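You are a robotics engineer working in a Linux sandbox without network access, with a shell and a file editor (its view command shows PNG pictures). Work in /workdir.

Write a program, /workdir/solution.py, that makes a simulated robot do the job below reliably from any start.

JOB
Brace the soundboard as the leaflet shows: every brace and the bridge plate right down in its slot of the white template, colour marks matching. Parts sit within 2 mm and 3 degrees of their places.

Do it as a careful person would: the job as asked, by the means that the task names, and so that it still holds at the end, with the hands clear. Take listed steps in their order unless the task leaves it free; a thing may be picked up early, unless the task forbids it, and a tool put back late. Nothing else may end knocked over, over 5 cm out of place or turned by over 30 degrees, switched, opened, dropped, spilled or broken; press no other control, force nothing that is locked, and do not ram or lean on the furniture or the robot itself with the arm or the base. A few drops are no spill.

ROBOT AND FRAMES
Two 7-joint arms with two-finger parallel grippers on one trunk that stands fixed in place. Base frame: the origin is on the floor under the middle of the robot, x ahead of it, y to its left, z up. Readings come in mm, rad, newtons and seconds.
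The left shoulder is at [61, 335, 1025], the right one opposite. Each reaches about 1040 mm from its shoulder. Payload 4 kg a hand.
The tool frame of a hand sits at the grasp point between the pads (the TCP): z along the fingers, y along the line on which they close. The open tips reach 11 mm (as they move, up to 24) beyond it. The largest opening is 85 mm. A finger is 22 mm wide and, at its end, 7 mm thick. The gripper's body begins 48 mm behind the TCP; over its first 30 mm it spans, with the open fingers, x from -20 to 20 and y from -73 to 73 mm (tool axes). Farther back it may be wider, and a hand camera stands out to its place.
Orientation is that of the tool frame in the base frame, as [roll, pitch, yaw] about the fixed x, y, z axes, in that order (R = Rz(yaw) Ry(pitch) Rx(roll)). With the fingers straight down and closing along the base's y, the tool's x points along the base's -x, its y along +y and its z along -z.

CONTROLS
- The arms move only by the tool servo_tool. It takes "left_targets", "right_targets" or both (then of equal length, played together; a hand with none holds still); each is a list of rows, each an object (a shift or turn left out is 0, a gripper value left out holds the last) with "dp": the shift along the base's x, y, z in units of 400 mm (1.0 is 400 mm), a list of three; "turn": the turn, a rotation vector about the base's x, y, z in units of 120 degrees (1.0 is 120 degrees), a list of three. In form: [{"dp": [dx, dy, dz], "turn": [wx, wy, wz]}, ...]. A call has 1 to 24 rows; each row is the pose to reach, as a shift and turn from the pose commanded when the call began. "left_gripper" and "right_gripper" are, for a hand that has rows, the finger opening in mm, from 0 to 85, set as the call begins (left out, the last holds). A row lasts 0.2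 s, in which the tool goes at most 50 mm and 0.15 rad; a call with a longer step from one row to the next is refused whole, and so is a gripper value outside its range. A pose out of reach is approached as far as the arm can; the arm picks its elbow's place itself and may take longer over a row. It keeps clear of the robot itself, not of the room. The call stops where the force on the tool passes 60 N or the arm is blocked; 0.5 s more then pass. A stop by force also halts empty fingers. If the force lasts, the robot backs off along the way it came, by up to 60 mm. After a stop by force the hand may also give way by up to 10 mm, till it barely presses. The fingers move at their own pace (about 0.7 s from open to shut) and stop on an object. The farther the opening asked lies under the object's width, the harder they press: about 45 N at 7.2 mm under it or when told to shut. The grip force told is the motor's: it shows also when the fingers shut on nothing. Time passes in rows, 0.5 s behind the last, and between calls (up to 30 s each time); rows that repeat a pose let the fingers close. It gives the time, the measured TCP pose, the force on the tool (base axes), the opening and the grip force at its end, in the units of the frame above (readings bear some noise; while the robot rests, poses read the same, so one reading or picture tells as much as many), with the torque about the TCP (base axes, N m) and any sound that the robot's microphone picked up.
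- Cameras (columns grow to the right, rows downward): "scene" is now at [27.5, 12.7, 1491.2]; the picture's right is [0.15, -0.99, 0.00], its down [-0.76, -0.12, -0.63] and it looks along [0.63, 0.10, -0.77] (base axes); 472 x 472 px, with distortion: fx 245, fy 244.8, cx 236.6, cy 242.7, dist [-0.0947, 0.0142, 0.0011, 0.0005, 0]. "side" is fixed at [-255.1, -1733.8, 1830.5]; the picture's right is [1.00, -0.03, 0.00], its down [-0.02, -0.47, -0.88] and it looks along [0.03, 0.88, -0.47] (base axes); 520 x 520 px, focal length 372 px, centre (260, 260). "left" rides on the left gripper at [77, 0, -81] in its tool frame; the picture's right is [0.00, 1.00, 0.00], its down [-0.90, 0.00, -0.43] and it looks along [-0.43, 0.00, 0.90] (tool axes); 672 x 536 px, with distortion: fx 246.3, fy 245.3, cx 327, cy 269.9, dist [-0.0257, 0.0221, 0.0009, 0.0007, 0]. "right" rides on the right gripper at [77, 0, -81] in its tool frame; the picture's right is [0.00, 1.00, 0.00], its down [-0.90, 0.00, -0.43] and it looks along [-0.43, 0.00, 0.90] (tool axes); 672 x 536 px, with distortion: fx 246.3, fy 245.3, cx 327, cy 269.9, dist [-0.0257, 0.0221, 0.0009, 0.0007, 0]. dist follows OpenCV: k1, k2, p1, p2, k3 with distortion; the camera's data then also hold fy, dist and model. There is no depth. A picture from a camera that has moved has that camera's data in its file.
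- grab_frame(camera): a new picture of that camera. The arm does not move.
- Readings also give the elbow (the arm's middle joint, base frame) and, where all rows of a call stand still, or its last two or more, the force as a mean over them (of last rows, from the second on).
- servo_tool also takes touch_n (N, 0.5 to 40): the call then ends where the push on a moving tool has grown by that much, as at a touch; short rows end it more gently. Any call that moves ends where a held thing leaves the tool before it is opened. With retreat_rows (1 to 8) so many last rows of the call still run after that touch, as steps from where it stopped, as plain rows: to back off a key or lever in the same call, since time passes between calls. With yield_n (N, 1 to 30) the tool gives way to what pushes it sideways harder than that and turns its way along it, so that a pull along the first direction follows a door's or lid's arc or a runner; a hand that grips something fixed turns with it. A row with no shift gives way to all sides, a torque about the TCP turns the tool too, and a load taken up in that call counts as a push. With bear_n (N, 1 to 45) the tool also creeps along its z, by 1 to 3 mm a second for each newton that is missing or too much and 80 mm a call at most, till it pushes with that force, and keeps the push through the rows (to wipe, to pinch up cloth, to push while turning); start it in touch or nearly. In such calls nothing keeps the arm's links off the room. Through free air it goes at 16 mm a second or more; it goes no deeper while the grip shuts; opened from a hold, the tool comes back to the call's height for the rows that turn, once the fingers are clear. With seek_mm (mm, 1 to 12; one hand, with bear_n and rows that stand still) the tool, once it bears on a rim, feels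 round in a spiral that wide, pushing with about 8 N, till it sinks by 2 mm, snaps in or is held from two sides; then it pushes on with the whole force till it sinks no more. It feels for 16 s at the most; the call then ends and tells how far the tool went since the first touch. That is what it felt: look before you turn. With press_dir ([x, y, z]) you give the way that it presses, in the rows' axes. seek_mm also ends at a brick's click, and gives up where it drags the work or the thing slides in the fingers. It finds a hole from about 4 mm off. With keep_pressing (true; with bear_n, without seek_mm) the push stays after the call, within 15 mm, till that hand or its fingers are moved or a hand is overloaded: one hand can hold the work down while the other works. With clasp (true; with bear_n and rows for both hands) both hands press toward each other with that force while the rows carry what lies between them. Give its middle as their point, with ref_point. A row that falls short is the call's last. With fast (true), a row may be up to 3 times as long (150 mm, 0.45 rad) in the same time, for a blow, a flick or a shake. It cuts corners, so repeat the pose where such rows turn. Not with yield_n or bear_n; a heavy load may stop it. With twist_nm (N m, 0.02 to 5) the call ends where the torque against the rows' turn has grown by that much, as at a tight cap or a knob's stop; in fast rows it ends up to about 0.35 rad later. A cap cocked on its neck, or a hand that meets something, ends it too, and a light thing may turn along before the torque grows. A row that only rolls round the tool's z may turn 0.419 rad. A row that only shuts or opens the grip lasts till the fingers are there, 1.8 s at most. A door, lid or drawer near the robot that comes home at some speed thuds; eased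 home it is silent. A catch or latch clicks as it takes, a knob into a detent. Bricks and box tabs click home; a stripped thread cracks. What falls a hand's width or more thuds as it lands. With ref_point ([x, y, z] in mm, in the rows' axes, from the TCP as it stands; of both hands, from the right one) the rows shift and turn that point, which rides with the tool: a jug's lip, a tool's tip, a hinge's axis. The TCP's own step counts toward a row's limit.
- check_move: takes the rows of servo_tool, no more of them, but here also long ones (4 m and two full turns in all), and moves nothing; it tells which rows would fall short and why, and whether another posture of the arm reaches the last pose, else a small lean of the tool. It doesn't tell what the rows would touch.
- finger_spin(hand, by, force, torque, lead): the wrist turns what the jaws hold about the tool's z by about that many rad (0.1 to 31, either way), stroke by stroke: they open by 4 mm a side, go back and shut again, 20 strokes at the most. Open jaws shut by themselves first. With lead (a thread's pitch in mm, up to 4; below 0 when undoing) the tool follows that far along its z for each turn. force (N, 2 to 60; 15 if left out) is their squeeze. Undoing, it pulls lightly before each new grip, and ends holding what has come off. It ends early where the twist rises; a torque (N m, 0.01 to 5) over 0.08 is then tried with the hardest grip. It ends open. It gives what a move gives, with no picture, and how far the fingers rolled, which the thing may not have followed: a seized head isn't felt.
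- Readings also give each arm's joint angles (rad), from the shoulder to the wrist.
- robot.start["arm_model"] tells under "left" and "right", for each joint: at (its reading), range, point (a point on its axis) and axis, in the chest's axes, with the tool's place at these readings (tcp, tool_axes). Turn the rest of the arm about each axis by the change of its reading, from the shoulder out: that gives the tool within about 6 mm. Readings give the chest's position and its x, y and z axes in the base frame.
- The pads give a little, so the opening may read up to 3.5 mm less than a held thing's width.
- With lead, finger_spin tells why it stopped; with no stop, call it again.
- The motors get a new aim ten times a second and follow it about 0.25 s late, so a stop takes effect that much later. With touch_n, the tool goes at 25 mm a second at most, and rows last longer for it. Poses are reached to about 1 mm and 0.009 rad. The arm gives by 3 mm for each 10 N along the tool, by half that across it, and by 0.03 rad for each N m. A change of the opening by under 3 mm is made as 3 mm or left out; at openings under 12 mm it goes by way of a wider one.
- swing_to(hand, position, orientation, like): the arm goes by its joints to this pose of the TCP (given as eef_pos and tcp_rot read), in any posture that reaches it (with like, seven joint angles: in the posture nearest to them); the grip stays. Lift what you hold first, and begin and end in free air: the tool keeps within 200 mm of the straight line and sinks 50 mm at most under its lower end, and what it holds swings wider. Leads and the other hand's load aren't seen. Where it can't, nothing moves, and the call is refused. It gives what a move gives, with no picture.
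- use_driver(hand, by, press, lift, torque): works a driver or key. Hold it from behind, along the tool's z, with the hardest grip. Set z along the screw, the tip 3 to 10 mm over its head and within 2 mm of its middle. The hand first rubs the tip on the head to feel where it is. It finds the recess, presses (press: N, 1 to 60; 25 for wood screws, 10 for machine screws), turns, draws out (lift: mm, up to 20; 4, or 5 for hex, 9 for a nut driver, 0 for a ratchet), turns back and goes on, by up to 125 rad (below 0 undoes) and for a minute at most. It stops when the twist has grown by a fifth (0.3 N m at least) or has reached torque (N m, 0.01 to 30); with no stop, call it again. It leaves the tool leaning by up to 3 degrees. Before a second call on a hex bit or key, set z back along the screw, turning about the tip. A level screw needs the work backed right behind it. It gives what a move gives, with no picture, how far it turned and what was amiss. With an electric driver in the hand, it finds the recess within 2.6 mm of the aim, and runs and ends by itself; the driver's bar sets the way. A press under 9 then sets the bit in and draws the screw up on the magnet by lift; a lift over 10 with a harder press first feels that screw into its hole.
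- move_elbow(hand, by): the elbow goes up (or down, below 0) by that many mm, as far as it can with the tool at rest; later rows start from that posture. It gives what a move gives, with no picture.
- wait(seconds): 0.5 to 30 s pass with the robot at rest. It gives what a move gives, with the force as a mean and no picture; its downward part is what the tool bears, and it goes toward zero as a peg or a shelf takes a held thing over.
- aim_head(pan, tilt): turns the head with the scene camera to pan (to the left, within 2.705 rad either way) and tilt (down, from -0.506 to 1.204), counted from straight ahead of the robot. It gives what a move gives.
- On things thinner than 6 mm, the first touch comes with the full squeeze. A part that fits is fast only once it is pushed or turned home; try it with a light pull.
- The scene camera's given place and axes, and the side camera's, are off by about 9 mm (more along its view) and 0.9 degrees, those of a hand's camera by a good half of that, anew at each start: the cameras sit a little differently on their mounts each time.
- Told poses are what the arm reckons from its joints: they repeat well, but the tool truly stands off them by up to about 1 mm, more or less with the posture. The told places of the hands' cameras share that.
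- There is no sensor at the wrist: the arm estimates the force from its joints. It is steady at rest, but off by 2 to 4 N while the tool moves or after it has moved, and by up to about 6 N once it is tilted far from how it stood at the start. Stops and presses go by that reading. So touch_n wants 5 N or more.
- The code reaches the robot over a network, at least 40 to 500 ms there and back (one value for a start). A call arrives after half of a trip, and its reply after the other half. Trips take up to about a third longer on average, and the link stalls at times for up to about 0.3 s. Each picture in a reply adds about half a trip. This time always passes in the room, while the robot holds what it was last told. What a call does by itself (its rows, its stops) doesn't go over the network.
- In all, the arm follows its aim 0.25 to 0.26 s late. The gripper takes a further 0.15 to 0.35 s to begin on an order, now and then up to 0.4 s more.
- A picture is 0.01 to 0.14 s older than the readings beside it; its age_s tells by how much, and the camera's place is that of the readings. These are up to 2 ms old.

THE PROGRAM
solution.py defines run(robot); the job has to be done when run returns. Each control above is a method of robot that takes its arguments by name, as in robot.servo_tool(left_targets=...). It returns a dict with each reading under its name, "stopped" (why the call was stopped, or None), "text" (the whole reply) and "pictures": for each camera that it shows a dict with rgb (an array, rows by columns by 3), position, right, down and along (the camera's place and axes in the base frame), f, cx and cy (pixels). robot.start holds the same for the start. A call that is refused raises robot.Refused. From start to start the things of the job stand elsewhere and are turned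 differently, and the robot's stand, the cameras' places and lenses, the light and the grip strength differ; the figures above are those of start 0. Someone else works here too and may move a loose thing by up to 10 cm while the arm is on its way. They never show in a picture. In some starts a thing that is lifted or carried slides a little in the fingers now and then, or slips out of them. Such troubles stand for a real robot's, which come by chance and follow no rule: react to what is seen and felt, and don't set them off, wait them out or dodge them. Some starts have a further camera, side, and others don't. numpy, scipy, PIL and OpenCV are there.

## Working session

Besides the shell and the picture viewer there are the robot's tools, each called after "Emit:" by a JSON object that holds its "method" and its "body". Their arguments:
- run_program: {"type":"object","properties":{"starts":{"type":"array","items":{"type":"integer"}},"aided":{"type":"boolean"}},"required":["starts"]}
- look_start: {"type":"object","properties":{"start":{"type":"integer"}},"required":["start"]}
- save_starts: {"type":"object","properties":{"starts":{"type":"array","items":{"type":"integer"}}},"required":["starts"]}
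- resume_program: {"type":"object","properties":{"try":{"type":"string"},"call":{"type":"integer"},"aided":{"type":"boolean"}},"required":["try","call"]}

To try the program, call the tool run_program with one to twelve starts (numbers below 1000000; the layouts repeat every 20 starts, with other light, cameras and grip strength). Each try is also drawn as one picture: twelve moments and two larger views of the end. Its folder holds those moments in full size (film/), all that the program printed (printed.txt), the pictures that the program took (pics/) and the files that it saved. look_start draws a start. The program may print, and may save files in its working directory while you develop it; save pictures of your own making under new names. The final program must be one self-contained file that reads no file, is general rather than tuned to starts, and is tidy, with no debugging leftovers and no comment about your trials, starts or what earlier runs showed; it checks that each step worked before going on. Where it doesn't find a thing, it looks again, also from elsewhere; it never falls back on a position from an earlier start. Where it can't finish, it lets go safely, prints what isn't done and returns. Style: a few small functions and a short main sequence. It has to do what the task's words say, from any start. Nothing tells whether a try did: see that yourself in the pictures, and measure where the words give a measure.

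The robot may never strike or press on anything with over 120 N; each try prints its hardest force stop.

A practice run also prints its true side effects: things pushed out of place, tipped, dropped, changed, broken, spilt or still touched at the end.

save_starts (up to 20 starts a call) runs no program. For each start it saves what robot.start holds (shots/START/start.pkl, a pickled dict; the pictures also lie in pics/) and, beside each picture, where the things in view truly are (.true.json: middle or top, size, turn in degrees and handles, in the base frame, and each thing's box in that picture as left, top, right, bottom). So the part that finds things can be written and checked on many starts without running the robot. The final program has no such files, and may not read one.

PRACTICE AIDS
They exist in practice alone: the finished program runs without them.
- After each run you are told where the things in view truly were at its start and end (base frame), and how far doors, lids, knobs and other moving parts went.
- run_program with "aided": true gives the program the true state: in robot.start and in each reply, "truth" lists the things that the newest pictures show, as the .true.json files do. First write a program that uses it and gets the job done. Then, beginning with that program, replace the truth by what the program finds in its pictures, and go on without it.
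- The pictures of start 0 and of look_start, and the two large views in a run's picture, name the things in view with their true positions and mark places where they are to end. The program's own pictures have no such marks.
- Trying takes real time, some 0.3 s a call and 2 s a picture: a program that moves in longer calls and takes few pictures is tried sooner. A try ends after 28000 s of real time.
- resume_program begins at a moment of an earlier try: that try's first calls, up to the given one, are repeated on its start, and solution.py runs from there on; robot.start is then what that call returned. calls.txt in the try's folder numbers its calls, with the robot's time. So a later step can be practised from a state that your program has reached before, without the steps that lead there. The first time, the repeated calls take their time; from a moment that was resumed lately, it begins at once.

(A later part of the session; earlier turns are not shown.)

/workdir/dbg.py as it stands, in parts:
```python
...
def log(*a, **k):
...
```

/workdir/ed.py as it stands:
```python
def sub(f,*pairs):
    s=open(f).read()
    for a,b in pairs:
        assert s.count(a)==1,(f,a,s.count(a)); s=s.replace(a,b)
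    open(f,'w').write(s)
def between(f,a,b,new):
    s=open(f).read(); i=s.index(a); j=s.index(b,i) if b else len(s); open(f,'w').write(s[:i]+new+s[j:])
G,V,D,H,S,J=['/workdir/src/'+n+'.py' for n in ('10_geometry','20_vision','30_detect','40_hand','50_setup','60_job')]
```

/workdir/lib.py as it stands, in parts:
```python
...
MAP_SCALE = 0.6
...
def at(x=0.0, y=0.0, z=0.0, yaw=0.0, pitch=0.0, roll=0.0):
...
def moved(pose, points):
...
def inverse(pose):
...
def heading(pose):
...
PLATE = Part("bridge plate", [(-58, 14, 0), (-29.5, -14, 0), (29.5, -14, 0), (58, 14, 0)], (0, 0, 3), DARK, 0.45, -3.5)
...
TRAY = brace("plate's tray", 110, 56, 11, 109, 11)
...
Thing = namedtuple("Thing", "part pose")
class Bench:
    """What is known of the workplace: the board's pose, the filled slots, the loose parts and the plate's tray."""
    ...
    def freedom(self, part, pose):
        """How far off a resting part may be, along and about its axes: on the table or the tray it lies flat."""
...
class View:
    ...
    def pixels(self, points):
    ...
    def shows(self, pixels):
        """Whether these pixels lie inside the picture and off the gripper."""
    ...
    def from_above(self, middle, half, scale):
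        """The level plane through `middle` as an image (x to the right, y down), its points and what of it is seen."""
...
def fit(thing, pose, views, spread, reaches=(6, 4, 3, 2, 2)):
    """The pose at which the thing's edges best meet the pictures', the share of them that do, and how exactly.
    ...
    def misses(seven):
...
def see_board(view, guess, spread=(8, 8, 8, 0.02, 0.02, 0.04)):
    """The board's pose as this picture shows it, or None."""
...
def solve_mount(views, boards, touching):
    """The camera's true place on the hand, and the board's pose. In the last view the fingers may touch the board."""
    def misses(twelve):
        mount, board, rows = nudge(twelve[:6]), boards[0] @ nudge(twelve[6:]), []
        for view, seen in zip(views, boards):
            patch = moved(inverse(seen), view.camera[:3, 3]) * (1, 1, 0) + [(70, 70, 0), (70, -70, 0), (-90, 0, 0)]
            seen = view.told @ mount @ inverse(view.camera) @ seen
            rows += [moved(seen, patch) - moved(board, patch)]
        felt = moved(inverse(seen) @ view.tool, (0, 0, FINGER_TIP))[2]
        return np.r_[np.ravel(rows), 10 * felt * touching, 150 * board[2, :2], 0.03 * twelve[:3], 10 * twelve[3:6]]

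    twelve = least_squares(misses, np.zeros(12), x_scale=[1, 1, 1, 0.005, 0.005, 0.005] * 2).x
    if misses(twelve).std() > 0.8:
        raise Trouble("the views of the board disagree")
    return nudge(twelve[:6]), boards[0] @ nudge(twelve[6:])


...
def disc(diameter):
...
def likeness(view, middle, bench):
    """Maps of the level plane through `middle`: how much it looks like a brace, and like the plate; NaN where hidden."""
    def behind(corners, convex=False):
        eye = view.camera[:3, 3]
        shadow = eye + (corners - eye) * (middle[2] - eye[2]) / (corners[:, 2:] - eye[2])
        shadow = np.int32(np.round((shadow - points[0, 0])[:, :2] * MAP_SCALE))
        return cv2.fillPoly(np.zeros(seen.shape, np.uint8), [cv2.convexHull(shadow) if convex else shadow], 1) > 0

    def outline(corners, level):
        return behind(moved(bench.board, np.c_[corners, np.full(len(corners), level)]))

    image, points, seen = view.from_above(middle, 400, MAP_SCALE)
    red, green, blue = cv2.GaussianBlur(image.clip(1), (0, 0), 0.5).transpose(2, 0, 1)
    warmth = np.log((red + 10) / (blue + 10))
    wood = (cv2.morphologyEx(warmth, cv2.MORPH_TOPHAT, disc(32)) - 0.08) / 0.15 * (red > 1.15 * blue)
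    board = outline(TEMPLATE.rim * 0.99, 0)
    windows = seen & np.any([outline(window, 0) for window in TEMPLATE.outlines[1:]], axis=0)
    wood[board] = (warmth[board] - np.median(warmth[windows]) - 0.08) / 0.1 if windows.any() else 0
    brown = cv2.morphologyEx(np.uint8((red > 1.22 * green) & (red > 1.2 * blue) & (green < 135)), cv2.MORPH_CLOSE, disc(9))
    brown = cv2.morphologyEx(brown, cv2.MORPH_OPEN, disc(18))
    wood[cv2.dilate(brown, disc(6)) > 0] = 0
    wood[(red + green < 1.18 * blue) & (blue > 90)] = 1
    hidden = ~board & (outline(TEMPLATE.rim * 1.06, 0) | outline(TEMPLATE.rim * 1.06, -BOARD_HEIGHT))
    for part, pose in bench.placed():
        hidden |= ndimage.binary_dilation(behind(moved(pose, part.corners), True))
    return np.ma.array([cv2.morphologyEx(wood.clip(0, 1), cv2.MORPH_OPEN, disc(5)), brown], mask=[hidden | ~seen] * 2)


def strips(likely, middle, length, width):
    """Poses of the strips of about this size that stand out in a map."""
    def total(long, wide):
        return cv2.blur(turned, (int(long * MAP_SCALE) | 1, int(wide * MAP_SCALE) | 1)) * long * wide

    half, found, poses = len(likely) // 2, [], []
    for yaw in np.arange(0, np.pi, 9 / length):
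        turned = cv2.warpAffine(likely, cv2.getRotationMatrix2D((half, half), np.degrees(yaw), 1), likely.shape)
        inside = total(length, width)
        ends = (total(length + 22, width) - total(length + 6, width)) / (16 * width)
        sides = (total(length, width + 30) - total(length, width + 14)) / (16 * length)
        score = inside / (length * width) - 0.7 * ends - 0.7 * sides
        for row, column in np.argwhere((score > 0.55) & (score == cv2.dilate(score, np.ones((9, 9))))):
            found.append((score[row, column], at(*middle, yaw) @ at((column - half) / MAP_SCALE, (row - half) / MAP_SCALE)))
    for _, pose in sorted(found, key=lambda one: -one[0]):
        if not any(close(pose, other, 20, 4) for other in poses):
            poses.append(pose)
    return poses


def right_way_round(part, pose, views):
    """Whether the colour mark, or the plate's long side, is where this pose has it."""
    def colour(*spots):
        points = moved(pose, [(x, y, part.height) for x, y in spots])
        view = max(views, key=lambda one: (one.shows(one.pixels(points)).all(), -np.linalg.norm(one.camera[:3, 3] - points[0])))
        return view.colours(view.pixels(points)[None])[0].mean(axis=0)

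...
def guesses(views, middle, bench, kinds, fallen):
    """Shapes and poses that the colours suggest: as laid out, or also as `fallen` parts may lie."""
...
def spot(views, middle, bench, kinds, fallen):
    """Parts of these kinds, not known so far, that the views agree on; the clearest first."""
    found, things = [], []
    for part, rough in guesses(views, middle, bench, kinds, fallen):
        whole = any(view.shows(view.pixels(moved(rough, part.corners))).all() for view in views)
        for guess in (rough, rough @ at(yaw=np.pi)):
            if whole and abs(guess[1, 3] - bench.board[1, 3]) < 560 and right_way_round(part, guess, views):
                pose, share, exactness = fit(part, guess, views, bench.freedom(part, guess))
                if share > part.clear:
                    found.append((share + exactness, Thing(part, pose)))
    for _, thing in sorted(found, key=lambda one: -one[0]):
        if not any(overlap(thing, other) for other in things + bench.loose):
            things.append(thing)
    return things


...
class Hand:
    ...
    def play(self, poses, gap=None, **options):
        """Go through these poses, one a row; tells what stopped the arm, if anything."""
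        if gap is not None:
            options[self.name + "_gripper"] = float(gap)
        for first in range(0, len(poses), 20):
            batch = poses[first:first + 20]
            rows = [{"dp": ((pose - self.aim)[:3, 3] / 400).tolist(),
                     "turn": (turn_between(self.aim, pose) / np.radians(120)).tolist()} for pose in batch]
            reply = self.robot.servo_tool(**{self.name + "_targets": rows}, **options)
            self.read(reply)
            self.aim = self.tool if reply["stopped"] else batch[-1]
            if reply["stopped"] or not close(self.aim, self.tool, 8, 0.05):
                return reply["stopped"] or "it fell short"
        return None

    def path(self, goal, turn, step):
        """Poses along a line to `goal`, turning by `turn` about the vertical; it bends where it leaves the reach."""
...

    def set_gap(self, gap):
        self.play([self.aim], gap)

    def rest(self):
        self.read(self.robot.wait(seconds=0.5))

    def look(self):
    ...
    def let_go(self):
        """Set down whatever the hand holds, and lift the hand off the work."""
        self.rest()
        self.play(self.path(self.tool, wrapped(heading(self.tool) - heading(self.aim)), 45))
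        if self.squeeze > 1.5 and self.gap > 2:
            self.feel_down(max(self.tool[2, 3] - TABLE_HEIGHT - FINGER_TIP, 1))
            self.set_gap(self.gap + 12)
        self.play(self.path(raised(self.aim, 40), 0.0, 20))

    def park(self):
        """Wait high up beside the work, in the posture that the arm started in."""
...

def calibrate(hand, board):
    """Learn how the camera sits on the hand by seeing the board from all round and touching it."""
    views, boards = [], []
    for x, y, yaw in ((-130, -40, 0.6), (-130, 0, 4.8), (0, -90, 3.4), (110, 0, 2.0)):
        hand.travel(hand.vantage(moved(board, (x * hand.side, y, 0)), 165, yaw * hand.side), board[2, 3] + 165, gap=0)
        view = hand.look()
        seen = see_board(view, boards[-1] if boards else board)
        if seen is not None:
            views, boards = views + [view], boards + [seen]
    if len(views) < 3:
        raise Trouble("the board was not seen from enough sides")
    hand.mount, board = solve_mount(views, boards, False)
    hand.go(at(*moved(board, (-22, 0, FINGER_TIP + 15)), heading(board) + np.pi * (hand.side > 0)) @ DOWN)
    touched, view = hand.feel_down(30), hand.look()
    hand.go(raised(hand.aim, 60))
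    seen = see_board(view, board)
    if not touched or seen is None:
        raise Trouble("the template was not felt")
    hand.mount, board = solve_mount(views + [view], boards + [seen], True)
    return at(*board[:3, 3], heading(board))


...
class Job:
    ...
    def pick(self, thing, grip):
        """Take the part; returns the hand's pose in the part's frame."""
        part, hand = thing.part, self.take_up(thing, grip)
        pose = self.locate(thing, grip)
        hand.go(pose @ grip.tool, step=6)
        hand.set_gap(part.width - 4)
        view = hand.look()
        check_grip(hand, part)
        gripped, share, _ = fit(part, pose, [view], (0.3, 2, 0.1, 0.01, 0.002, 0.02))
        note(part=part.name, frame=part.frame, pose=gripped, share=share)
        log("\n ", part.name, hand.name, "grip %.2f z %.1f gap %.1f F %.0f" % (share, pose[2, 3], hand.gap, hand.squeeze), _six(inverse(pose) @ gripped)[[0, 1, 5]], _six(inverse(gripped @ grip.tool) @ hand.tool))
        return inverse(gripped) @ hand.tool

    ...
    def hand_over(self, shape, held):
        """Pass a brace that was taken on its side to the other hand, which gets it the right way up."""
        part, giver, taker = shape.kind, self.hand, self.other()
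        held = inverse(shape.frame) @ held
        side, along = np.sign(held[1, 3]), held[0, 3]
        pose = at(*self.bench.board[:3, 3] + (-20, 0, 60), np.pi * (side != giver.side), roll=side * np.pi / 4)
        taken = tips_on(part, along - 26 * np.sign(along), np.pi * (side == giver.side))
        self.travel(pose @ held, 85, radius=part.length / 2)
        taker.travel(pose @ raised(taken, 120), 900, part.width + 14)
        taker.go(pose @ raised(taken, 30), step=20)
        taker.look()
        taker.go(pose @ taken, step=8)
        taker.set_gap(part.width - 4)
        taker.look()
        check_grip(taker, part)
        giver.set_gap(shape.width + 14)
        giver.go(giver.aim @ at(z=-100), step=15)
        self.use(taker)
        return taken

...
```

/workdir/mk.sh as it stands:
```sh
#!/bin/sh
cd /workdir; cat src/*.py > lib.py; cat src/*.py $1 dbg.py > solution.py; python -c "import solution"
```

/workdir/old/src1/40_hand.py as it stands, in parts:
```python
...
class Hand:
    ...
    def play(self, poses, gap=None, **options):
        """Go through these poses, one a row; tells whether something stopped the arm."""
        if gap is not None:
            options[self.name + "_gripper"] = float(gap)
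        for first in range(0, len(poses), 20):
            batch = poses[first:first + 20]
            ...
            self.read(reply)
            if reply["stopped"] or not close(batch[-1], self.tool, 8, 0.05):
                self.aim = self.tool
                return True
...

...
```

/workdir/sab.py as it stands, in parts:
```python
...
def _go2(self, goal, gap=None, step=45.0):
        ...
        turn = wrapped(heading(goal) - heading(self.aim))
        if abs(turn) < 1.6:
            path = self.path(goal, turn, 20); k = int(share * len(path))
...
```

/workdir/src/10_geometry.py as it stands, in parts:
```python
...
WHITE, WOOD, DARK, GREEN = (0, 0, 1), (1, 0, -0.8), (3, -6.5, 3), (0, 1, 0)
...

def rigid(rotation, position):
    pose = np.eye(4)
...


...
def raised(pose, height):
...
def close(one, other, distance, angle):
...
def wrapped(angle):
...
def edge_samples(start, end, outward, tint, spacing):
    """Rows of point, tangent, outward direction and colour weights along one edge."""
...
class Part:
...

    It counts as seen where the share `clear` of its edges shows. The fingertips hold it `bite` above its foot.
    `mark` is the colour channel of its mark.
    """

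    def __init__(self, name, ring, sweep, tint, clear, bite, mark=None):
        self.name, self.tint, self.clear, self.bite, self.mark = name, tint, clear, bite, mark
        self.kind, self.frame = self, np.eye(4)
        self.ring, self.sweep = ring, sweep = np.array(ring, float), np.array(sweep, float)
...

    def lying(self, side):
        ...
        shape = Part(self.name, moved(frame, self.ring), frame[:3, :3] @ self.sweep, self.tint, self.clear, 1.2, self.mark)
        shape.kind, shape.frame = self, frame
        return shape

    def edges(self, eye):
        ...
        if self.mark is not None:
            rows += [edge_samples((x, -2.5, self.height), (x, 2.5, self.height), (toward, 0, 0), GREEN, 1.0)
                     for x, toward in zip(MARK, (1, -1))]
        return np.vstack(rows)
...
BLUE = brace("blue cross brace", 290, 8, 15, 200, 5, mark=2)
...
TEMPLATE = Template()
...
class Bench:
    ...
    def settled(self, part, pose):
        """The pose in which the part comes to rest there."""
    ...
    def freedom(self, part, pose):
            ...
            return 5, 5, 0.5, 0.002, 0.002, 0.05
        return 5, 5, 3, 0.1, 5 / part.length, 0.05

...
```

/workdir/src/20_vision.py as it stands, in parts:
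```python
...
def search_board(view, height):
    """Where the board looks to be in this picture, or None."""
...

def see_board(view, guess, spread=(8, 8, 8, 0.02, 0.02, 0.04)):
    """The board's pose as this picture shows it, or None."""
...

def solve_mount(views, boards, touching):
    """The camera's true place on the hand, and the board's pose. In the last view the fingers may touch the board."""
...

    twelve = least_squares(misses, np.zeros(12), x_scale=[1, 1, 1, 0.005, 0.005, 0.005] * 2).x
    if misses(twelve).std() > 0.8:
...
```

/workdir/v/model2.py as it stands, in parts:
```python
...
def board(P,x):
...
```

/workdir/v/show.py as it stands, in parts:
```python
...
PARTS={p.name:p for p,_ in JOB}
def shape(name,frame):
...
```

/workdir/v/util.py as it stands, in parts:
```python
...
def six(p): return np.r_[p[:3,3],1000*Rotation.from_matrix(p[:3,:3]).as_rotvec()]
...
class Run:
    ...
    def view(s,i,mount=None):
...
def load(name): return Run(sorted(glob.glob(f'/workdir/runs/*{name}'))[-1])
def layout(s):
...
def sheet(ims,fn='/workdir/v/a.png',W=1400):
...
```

View /workdir/v/a.png

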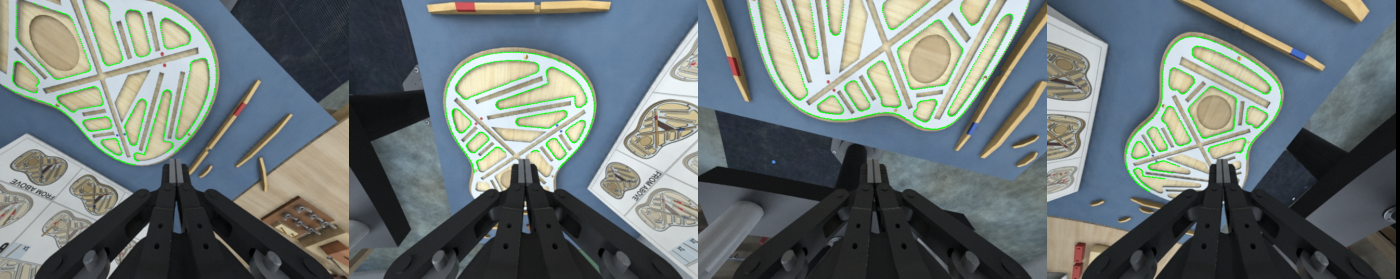

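```bash
cd /workdir/v; cat > resurvey.py <<'E'
from show import *
import lib
def setup(r,i):
    n=r.log[i]['notes']; bench=Bench(n['board']); bench.table=n['middle'][2]; bench.filled=n['filled']; bench.trays=[Thing(TRAY,p) for p in n['trays']]
    bench.loose=[Thing(shape(a,b),c) for a,b,c in n['loose']]
    return [r.view(k) for k in (i-2,i-1,i)],n['middle'],bench,[PARTS[k] for k in n['kinds']]
def surveys(r): return [i for i,e in enumerate(r.log) if 'things' in e['notes'] and 'find' in e['tags']]
if __name__=='__main__':
    r=load(sys.argv[1]); ims=[]
    for k in sys.argv[2:]:
        i=surveys(r)[int(k)]; views,mid,bench,kinds=setup(r,i); print('survey',k,'view',i,mid)
        for part,rough in guesses(views,mid,bench,kinds,True):
            whole=any(v.shows(v.pixels(moved(rough,part.corners))).all() for v in views)
            for g in (rough,rough@at(yaw=np.pi)):
                if right_way_round(part,g,views):
                    p,s,e=fit(part,g,views,bench.freedom(part,g)); print('  ','~' if part is not part.kind else ' ',g[:3,3].round(),'%.0f %.2f'%(np.degrees(heading(g)),g[2,0]),whole,'%.2f %.2f'%(s,e),six(inverse(g)@p).round())
        c=np.r_[mid[:2],bench.table+36]; m=np.ma.array([likeness(v,c,bench) for v in views]).mean(axis=0).filled(0.3)[int(kinds[0] is PLATE)]
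        ims+=[views[0].from_above(c,400,MAP_SCALE)[0][100:-100,100:-100,::-1],m[100:-100,100:-100]*255]
    sheet(ims,W=1130)
E
python resurvey.py 020_start55 1 17; python - <<'E'
from util import *
import lib,inspect
src=inspect.getsource(lib.solve_mount).replace('if misses(twelve).std() > 0.8:','print("%.2f"%misses(twelve).std(),end=" ")\n    if 0:'); exec(src)
for d in sorted(glob.glob('/workdir/runs/0[12][049]_*'))[2:]:
    r=Run(d); B=[t for t in layout(r.start) if t['name'].startswith('spruce')][0]; b=at(B['centre'][0],B['centre'][1]-8.5,767.2,-np.pi/2)
    for h in ('right','left'):
        vs=[r.view(i) for i,e in enumerate(r.log) if e['tags'][0]=='calibrate' and e['hand']==h][:4]
        if vs: solve_mount(vs,[see_board(v,b) for v in vs],False)
    print(end='| ')
E
```

```text
survey 1 view 23 [516.29 -62.32 739.78]
survey 17 view 102 [ 514.5  -109.2   739.78]
0.17 0.12 | 0.17 1.17 | 0.26 0.20 | 0.15 0.12 | 0.20 0.14 | 0.22 0.20 | 0.12 0.14 | 0.15 0.14 | 0.15 0.10 | 0.14 0.19 | 0.14 0.14 | 0.18 0.22 | 0.10 0.14 | 0.14 0.12 | 0.18 0.13 | 0.13 0.13 | 
```

View /workdir/v/a.png

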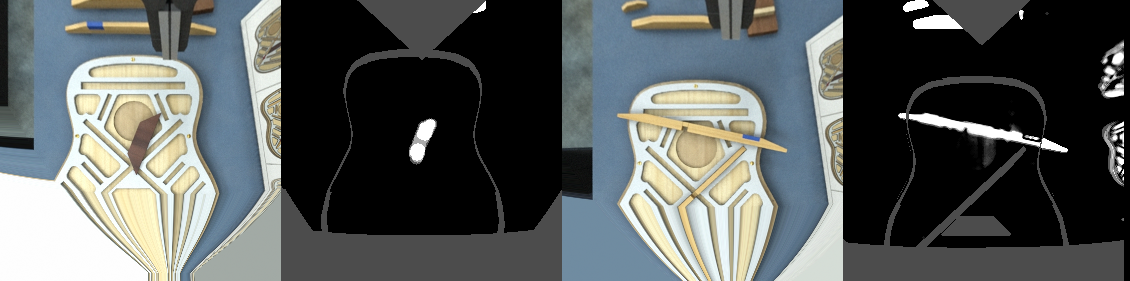

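```bash
cd /workdir/v; python - <<'E'
from resurvey import *
import inspect
src=inspect.getsource(lib.solve_mount).replace("twelve = least_squares(misses, np.zeros(12), x_scale=[1, 1, 1, 0.005, 0.005, 0.005] * 2).x","res = least_squares(misses, np.zeros(12), x_scale=[1, 1, 1, 0.005, 0.005, 0.005] * 2); twelve=res.x; print(res.status,res.nfev,twelve*np.array([1,1,1,1e3,1e3,1e3]*2),'\\n',misses(twelve))").replace("> 0.8","> 9"); exec(src)
r=load('020_start46'); b=at(602,32.5,767.2,-np.pi/2)
vs=[r.view(i) for i in range(8,12)]; solve_mount(vs,[see_board(v,b) for v in vs],False)
for i in range(8,12): e=r.log[i]; print(six(inverse(e['tool'])@r.view(i).told), e['pic']['age_s'], np.array(e['pic']['position'])-r.view(i).told[:3,3])
r=load('020_start55'); views,mid,bench,kinds=setup(r,102)
src=inspect.getsource(lib.strips).replace("0.55","0.3").replace("poses.append(pose)","poses.append(pose); print('%.2f'%_,pose[:3,3],np.degrees(heading(pose)))"); exec(src)
for lv in (14,28):
    c=np.r_[mid[:2],bench.table+lv+8]; m=np.ma.array([likeness(v,c,bench) for v in views]).mean(axis=0).filled(0.3)[0].astype(np.float32)
    for p in strips(m,c,290,8)[:2]: print(six(bench.settled(BLUE,p)))
E
```

```text
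3 15 [-5.03 -8.22 -2.91 -2.24  1.69 -4.07  8.41 -3.39 -0.96  1.39  1.2   4.29] 
 [ 0.03 -0.06  0.08  0.03 -0.08  0.    0.01 -0.07  0.02  0.05  0.1   0.08  0.05  0.05  0.11 -0.01  0.08 -0.03 -0.01 -0.03  0.21 -0.01 -0.09 -0.13 -0.07 -0.06  0.12 -0.06 -0.01 -0.2  -0.06  0.11 -0.08
  0.08  0.05 -0.2   0.   -0.61 -0.07 -0.15 -0.25 -0.09 -0.02  0.02 -0.04]
[  76.75    0.1   -81.29 -348.88 -348.95 1544.21] 0.019 [ 2.05  0.52 -3.33]
[  76.65    0.16  -81.38 -347.57 -348.41 1544.56] 0.047 [ 1.15 -1.13 -3.32]
[  76.7     0.14  -81.33 -347.54 -349.27 1543.23] 0.045 [-0.31 -0.06 -3.38]
[  76.89    0.16  -81.15 -349.22 -351.23 1542.98] 0.043 [ 0.66  1.08 -3.15]
0.80 [ 508.38 -130.71  761.78] 10.668869288642917
0.77 [ 528.22 -124.95  761.78] 12.447014170083401
0.62 [ 464.15 -139.04  761.78] 10.668869288642917
0.59 [ 438.81 -142.97  761.78] 8.89072440720243
0.56 [ 485.76 -134.62  761.78] 7.1125795257619435
0.44 [ 585.02 -113.25  761.78] 16.00330393296437
0.42 [ 406.79 -147.83  761.78] 7.1125795257619435
0.42 [ 624.21 -102.02  761.78] 17.781448814404857
0.41 [ 551.27 -120.16  761.78] 17.781448814404857
0.34 [ 386.61 -147.21  761.78] 3.5562897628809718
0.32 [677.21 -81.42 761.78] 21.337738577285826
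0.31 [ 531.13 -326.96  761.78] 174.25819838116763
0.31 [ 509.57 -324.79  761.78] 174.25819838116763
0.31 [ 443.24 -318.12  761.78] 174.25819838116763
0.31 [ 489.78 -321.33  761.78] 176.0363432626081
0.31 [ 468.12 -320.62  761.78] 174.25819838116763
0.30 [ 414.5  -317.53  761.78] -0.0
[ 508.38 -130.71  766.78    0.      0.    186.21]
[ 528.22 -124.95  766.78    0.      0.    217.24]
0.91 [ 514.48 -124.57  775.78] 12.447014170083401
0.78 [ 541.21 -119.62  775.78] 14.225159051523887
0.71 [ 494.02 -129.27  775.78] 8.89072440720243
0.64 [ 458.93 -138.32  775.78] 10.668869288642917
0.58 [ 435.   -140.19  775.78] 8.89072440720243
0.46 [ 611.58 -100.82  775.78] 17.781448814404857
0.42 [ 404.93 -146.39  775.78] 7.1125795257619435
0.42 [ 571.39 -111.96  775.78] 17.781448814404857
0.36 [653.66 -85.26 775.78] 21.337738577285826
[ 514.48 -124.57  766.78    0.      0.    217.24]
[ 541.21 -119.62  766.78    0.      0.    248.28]
```

```bash
cd /workdir && python - <<'E'
from ed import *
sub(D,('''    brown = cv2.morphologyEx(brown, cv2.MORPH_OPEN, disc(18))
    wood[cv2.dilate(brown, disc(6)) > 0] = 0
''','''    wood[cv2.dilate(cv2.erode(brown, disc(18)), disc(24)) > 0] = 0
'''),('''        points = moved(pose, [(x, y, part.height) for x, y in spots])''','''        points = moved(pose, [(x, y + part.stripe, part.height) for x, y in spots])'''),
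('''            if whole and abs(guess[1, 3] - bench.board[1, 3]) < 560 and right_way_round(part, guess, views):
''','''            if whole and abs(guess[1, 3] - bench.board[1, 3]) < 560:
'''),('if share > part.clear:','if share > part.clear and right_way_round(part, pose, views):'))
sub(G,('self.kind, self.frame = self, np.eye(4)','self.kind, self.frame, self.stripe = self, np.eye(4), 0.0'),
('shape.kind, shape.frame = self, frame','shape.kind, shape.frame, shape.stripe = self, frame, side * (2.7 - self.height / 2)'),
('''            rows += [edge_samples((x, -2.5, self.height), (x, 2.5, self.height), (toward, 0, 0), GREEN, 1.0)
''','''            rows += [edge_samples(*[(x, self.stripe + y, self.height) for y in (-2.2, 2.2)], (toward, 0, 0), GREEN, 1.0)
'''),('`mark` is the colour channel of its mark.','`mark` is the colour channel of its mark, which shows from above at y = `stripe`.'))
between(V,'def see_board(','def solve_mount','''def see_board(view, guess, clear=0.55):
    """The board's pose as this picture shows it, or None. The share `clear` of its edges has to show."""
    pose, share, _ = fit(TEMPLATE, guess, [view], (8, 8, 8, 0.02, 0.02, 0.04), (8, 5, 3, 2, 2))
    if share < clear and (guess := search_board(view, guess[2, 3])) is not None:
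        pose, share, _ = fit(TEMPLATE, guess, [view], (15, 15, 30, 0.02, 0.02, 0.06), (8, 8, 6, 5, 3, 2, 2))
    return pose if share >= clear else None


''')
sub(S,('see_board(view, boards[-1] if boards else board)','see_board(view, board, 0.88)'))
sub(H,('''            self.aim = self.tool if reply["stopped"] else batch[-1]
''','''            self.aim = self.tool if reply["stopped"] or "out of reach" in reply["text"] else batch[-1]
'''),('not close(self.aim, self.tool, 8, 0.05)','not close(batch[-1], self.tool, 8, 0.05)'),
('''        self.play(self.path(self.tool, wrapped(heading(self.tool) - heading(self.aim)), 45))
''',''),('''        self.play(self.path(raised(self.aim, 40), 0.0, 20))
''','''        self.play(self.path(raised(self.aim, 40), 0.0, 20))
        self.aim = self.tool
'''),('''    def set_gap(self, gap):
        self.play([self.aim], gap)
''','''    def set_gap(self, gap):
        self.play([self.aim], gap)

    def grip(self, part):
        self.set_gap(max(part.width - 7, 0))
'''))
sub(J,('hand.set_gap(part.width - 4)','hand.grip(part)'),('taker.set_gap(part.width - 4)','taker.grip(part)'))
E
sed -i 's/        if abs(turn) < 1.6:/        if abs(turn) < 1.6 and abs(self.joints[6] - self.side * turn) < 2.6:/' sab.py
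./mk.sh sab.py; cd v; python resurvey.py 020_start55 1 17;  python - <<'E'
from util import *
for d in sorted(glob.glob('/workdir/runs/0[12][049]_*'))[2:]:
    r=Run(d); B=[t for t in layout(r.start) if t['name'].startswith('spruce')][0]; b=at(B['centre'][0],B['centre'][1]-8.5,767.2,-np.pi/2)
    for h in ('right','left'):
        vs=[r.view(i) for i,e in enumerate(r.log) if e['tags'][0]=='calibrate' and e['hand']==h][:4]
        ss=[see_board(v,b,.88) for v in vs]
        print(' '.join('--' if s is None else '%.0f'%(100*fit(TEMPLATE,s,[v],(1,1,1,.01,.01,.01),(2,))[1]) for s,v in zip(ss,vs)),end=', ')
E
```

```text
survey 1 view 23 [516.29 -62.32 739.78]
     [516. -62. 766.] -69 -0.05 True 0.93 0.72 [ -1.  -0.   1.  12. -54.  12.]
     [517. -64. 766.] -69 -0.05 True 0.93 0.72 [ -2.  -0.   1.  12. -54.  12.]
survey 17 view 102 [ 514.5  -109.2   739.78]
   ~ [ 514. -125.  767.] -168 0.00 True 0.93 0.78 [   0.    1.    1. -151.   -1.  -10.]
100 100 100 100, 100 100 100 100, 100 100 99 100, 100 100 99 100, 100 100 100 100, 100 100 100 100, 100 100 100 100, 100 100 100 100, 100 100 100 100, 100 100 99 100, 100 100 100 100, 100 100 100 100, 100 100 100 100, 100 100 100 100, 100 100 100 100, 100 99 100 100, 100 100 100 100, 100 100 100 100, 100 100 100 100, 100 100 100 100, 100 100 100 100, 100 100 100 100, 100 100 100 100, 100 100 100 100, 100 100 100 100, 100 100 100 99, 100 100 100 100, 100 100 100 100, 100 100 100 100, 100 100 98 100, 100 100 100 100, 100 100 100 100, 
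```

```bash
cd /workdir && python - <<'E'
from ed import *
sub(G,('return 5, 5, 3, 0.1, 5 / part.length, 0.05','return 5, 5, 3, 0.1 if part is PLATE else 0.02, 5 / part.length, 0.05'))
E
./mk.sh sab.py; cat > v/sum.py <<'E'
import sys,glob,re
for d in sorted(glob.glob(f'/workdir/runs/{int(sys.argv[1]):03d}_*{sys.argv[2] if len(sys.argv)>2 else ""}')):
    print('==',d[-12:]); out=[]
    for l in open(d+'/log.txt'):
        l=l.strip()
        if l.startswith('survey'): m=re.match(r'survey (\w)\w+ \[.*?\] (.*)',l); out.append('S'+m[1]+re.sub(r"[' ]|\[\(|\)\]",'',m[2]))
        elif 'TROUBLE' in l: out.append(' '.join(re.findall(r'see (\S+)',l))+' !!'+l.split('TROUBLE ')[1][:70]+'\n  ')
        elif ' grip ' in l: m=re.match(r'(\w+ \w)\w* \w* ?(left|right) grip (\S+) z (\S+)',l); out.append(f'G({m[1]} {m[2][0]} z{m[4][:3]})')
        elif l.startswith('down'): out.append('d'+l.replace('[',' ').split()[3])
        elif 'felt' in l: out.append('f'+l.split()[-1]+';')
        elif l.startswith(('laid','drag','over')): out.append(l.split()[0].upper())
    print('  ',' '.join(out))
E
```

```text
(no output)
```

Emit:
{"method": "run_program", "body": {"starts": [41,55], "aided": true}}

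```text
start 41: the program ran to its end; ended at 1373 s after 751 calls; force stops 0; side effects: none; picture: runs/021_start41/film.png
truly, at the start (base frame, mm): red-marked cross brace middle [488.0, 330.0, 747.0], turned 4.0 degrees; blue-marked cross brace middle [444.0, -172.0, 747.0], turned -7.0 degrees; thick upper brace middle [397.0, -218.0, 748.0], turned 1.0 degrees; long tone bar middle [406.0, 384.0, 747.0], turned 10.0 degrees; short tone bar middle [357.0, 471.0, 747.0], turned -34.0 degrees; short brace middle [588.0, 389.0, 745.0], turned -128.0 degrees; short brace middle [541.0, 439.0, 745.0], turned 20.0 degrees; short brace middle [475.0, 445.0, 745.0], turned 48.0 degrees; short brace middle [389.0, -252.0, 745.0], turned -18.0 degrees; short brace middle [378.0, -324.0, 745.0], turned -20.0 degrees; short brace middle [505.0, -303.0, 745.0], turned 21.0 degrees; rosewood bridge plate middle [626.0, -268.0, 759.0], turned -2.0 degrees; spruce soundboard middle [452.0, 91.0, 754.0], turned -90.0 degrees; wing nut middle [457.0, 722.0, 759.0], turned -48.0 degrees; wing nut middle [502.0, 722.0, 759.0], turned -48.0 degrees; brass locating pin middle [550.0, 752.0, 766.0], turned -90.0 degrees
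truly, at the end (base frame, mm): red-marked cross brace middle [431.0, 102.0, 770.0], turned -43.0 degrees; blue-marked cross brace middle [474.0, 103.0, 770.0], turned -137.0 degrees; thick upper brace middle [452.0, -58.0, 771.0], turned -180.0 degrees; long tone bar middle [467.0, 193.0, 769.0], turned 15.0 degrees; short tone bar middle [424.0, 226.0, 769.0], turned -156.0 degrees; short brace middle [381.0, 95.0, 768.0], turned 47.0 degrees; short brace middle [523.0, 95.0, 768.0], turned -48.0 degrees; short brace middle [559.0, 129.0, 768.0], turned 133.0 degrees; short brace middle [403.0, -20.0, 768.0], turned -67.0 degrees; short brace middle [501.0, -21.0, 768.0], turned 68.0 degrees; short brace middle [345.0, 129.0, 768.0], turned -133.0 degrees; rosewood bridge plate middle [452.0, 136.0, 764.0], turned -90.0 degrees; blue fret eraser middle [547.0, -630.0, 752.0], turned -97.0 degrees; wing nut middle [457.0, 722.0, 759.0], turned -48.0 degrees; wing nut middle [502.0, 722.0, 759.0], turned -48.0 degrees; brass slide middle [567.0, -715.0, 769.0], turned -90.0 degrees
red cross brace: the red cross brace is no longer where it was seen
short brace: SABOTAGE
short brace: the left arm stopped: it fell short
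short brace: the short brace was not found

start 55: the program ran to its end; ended at 791 s after 504 calls; force stops 0; side effects: none; picture: runs/021_start55/film.png
truly, at the start (base frame, mm): red-marked cross brace middle [560.0, 246.0, 747.0], turned 9.0 degrees; blue-marked cross brace middle [510.0, -276.0, 747.0], turned 1.0 degrees; thick upper brace middle [467.0, -329.0, 748.0], turned 0.0 degrees; long tone bar middle [325.0, 317.0, 747.0], turned -88.0 degrees; short tone bar middle [452.0, 383.0, 747.0], turned -69.0 degrees; short brace middle [529.0, 309.0, 745.0], turned -20.0 degrees; short brace middle [603.0, 364.0, 745.0], turned -6.0 degrees; short brace middle [596.0, 452.0, 745.0], turned 31.0 degrees; short brace middle [381.0, -363.0, 745.0], turned -14.0 degrees; short brace middle [358.0, -432.0, 745.0], turned -2.0 degrees; short brace middle [479.0, -394.0, 745.0], turned 12.0 degrees; rosewood bridge plate middle [614.0, -365.0, 759.0], turned -9.0 degrees; spruce soundboard middle [502.0, -9.0, 754.0], turned -90.0 degrees; wing nut middle [507.0, 622.0, 759.0], turned -48.0 degrees; leaflet middle [827.0, -99.0, 873.0], turned -98.0 degrees; wing nut middle [552.0, 622.0, 759.0], turned -48.0 degrees
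truly, at the end (base frame, mm): red-marked cross brace middle [481.0, 2.0, 770.0], turned -43.0 degrees; blue-marked cross brace middle [525.0, 3.0, 770.0], turned -137.0 degrees; thick upper brace middle [503.0, -158.0, 771.0], turned -180.0 degrees; long tone bar middle [516.0, 92.0, 769.0], turned 16.0 degrees; short tone bar middle [474.0, 126.0, 769.0], turned 24.0 degrees; short brace middle [431.0, -5.0, 768.0], turned -133.0 degrees; short brace middle [395.0, 29.0, 768.0], turned -133.0 degrees; short brace middle [552.0, -121.0, 768.0], turned -113.0 degrees; short brace middle [453.0, -120.0, 768.0], turned 113.0 degrees; short brace middle [572.0, -5.0, 768.0], turned -47.0 degrees; rosewood bridge plate middle [502.0, 36.0, 764.0], turned -90.0 degrees; wing nut middle [507.0, 622.0, 759.0], turned -48.0 degrees; wing nut middle [507.0, 680.0, 759.0], turned -70.0 degrees; wing nut middle [552.0, 622.0, 759.0], turned -48.0 degrees; wing nut middle [552.0, 680.0, 759.0], turned -70.0 degrees; wing nut middle [507.0, 738.0, 759.0], turned -55.0 degrees
short brace: the right arm stopped: stopped in row 20 (right hand): the held thing left th
```

```bash
cd /workdir && python v/sum.py 21
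```

```text
== /021_start41
   Sr6 Sl6 G(bridge p r z757) f-0.31; 1.00 0.48 !!the red cross brace is no longer where it was seen
   Slredcro,535,353,741 Slredcro,535,353,741 G(red c l z740) d2.03 d1.94 f-0.78; G(blue c r z740) d2.04 d1.84 f-0.47; G(thick u r z739) d2.43 d2.43 d2.43 f0.38; G(long t l z740) d4.1 d1.3 f-0.92; G(short t l z740) d0.88 f-0.70; G(short b l z740) d4.19 d1.19 f-0.69; G(short b l z740) d1.26 f-0.89; G(short b r z740) d1.17 f-0.20; G(short b r z740) d2.25 d2.15 d2.45 f-0.16; G(short b r z740)  !!SABOTAGE
   Srshortb~,434,-26,766 Srshortb~,435,-26,765),(shortb,626,-296,751 G(short b l z764)  !!the left arm stopped: it fell short
   Sl[] Sl[] Sl[] Srshortb,866,-372,740 Sr[] Sl[] Sr[] G(short b l z740) d1.18 f-0.62; Sl[] Sl[] Sl[] Sr[] Sl[] Sr[]  !!the short brace was not found
   Srshortb,362,-140,741 Srshortb,362,-140,741 G(short b r z740) d1.53 f-0.53;
== /021_start55
   Sr6 Sl6 G(bridge p r z756) f-0.29; G(red c l z740) d1.52 f-0.77; G(blue c r z740) d5.84 d2.24 d2.24 f-0.67; G(thick u r z739) d2.34 d2.24 d2.25 f-0.03; G(long t l z740) d0.64 f-0.74; G(short t l z740) d1.39 f-1.04; G(short b l z739) d1.08 f-0.76; G(short b r z739)  !!the right arm stopped: stopped in row 20 (right hand): the held thing 
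   Srshortb,473,-246,740 Srshortb,474,-246,741 G(short b r z739) d1.88 f-0.17; G(short b r z739) d1.56 f-0.41; G(short b r z740) d1.73 f0.11; G(short b l z739) d1.78 f-0.62; G(short b l z740) d1.44 f-0.57;
```

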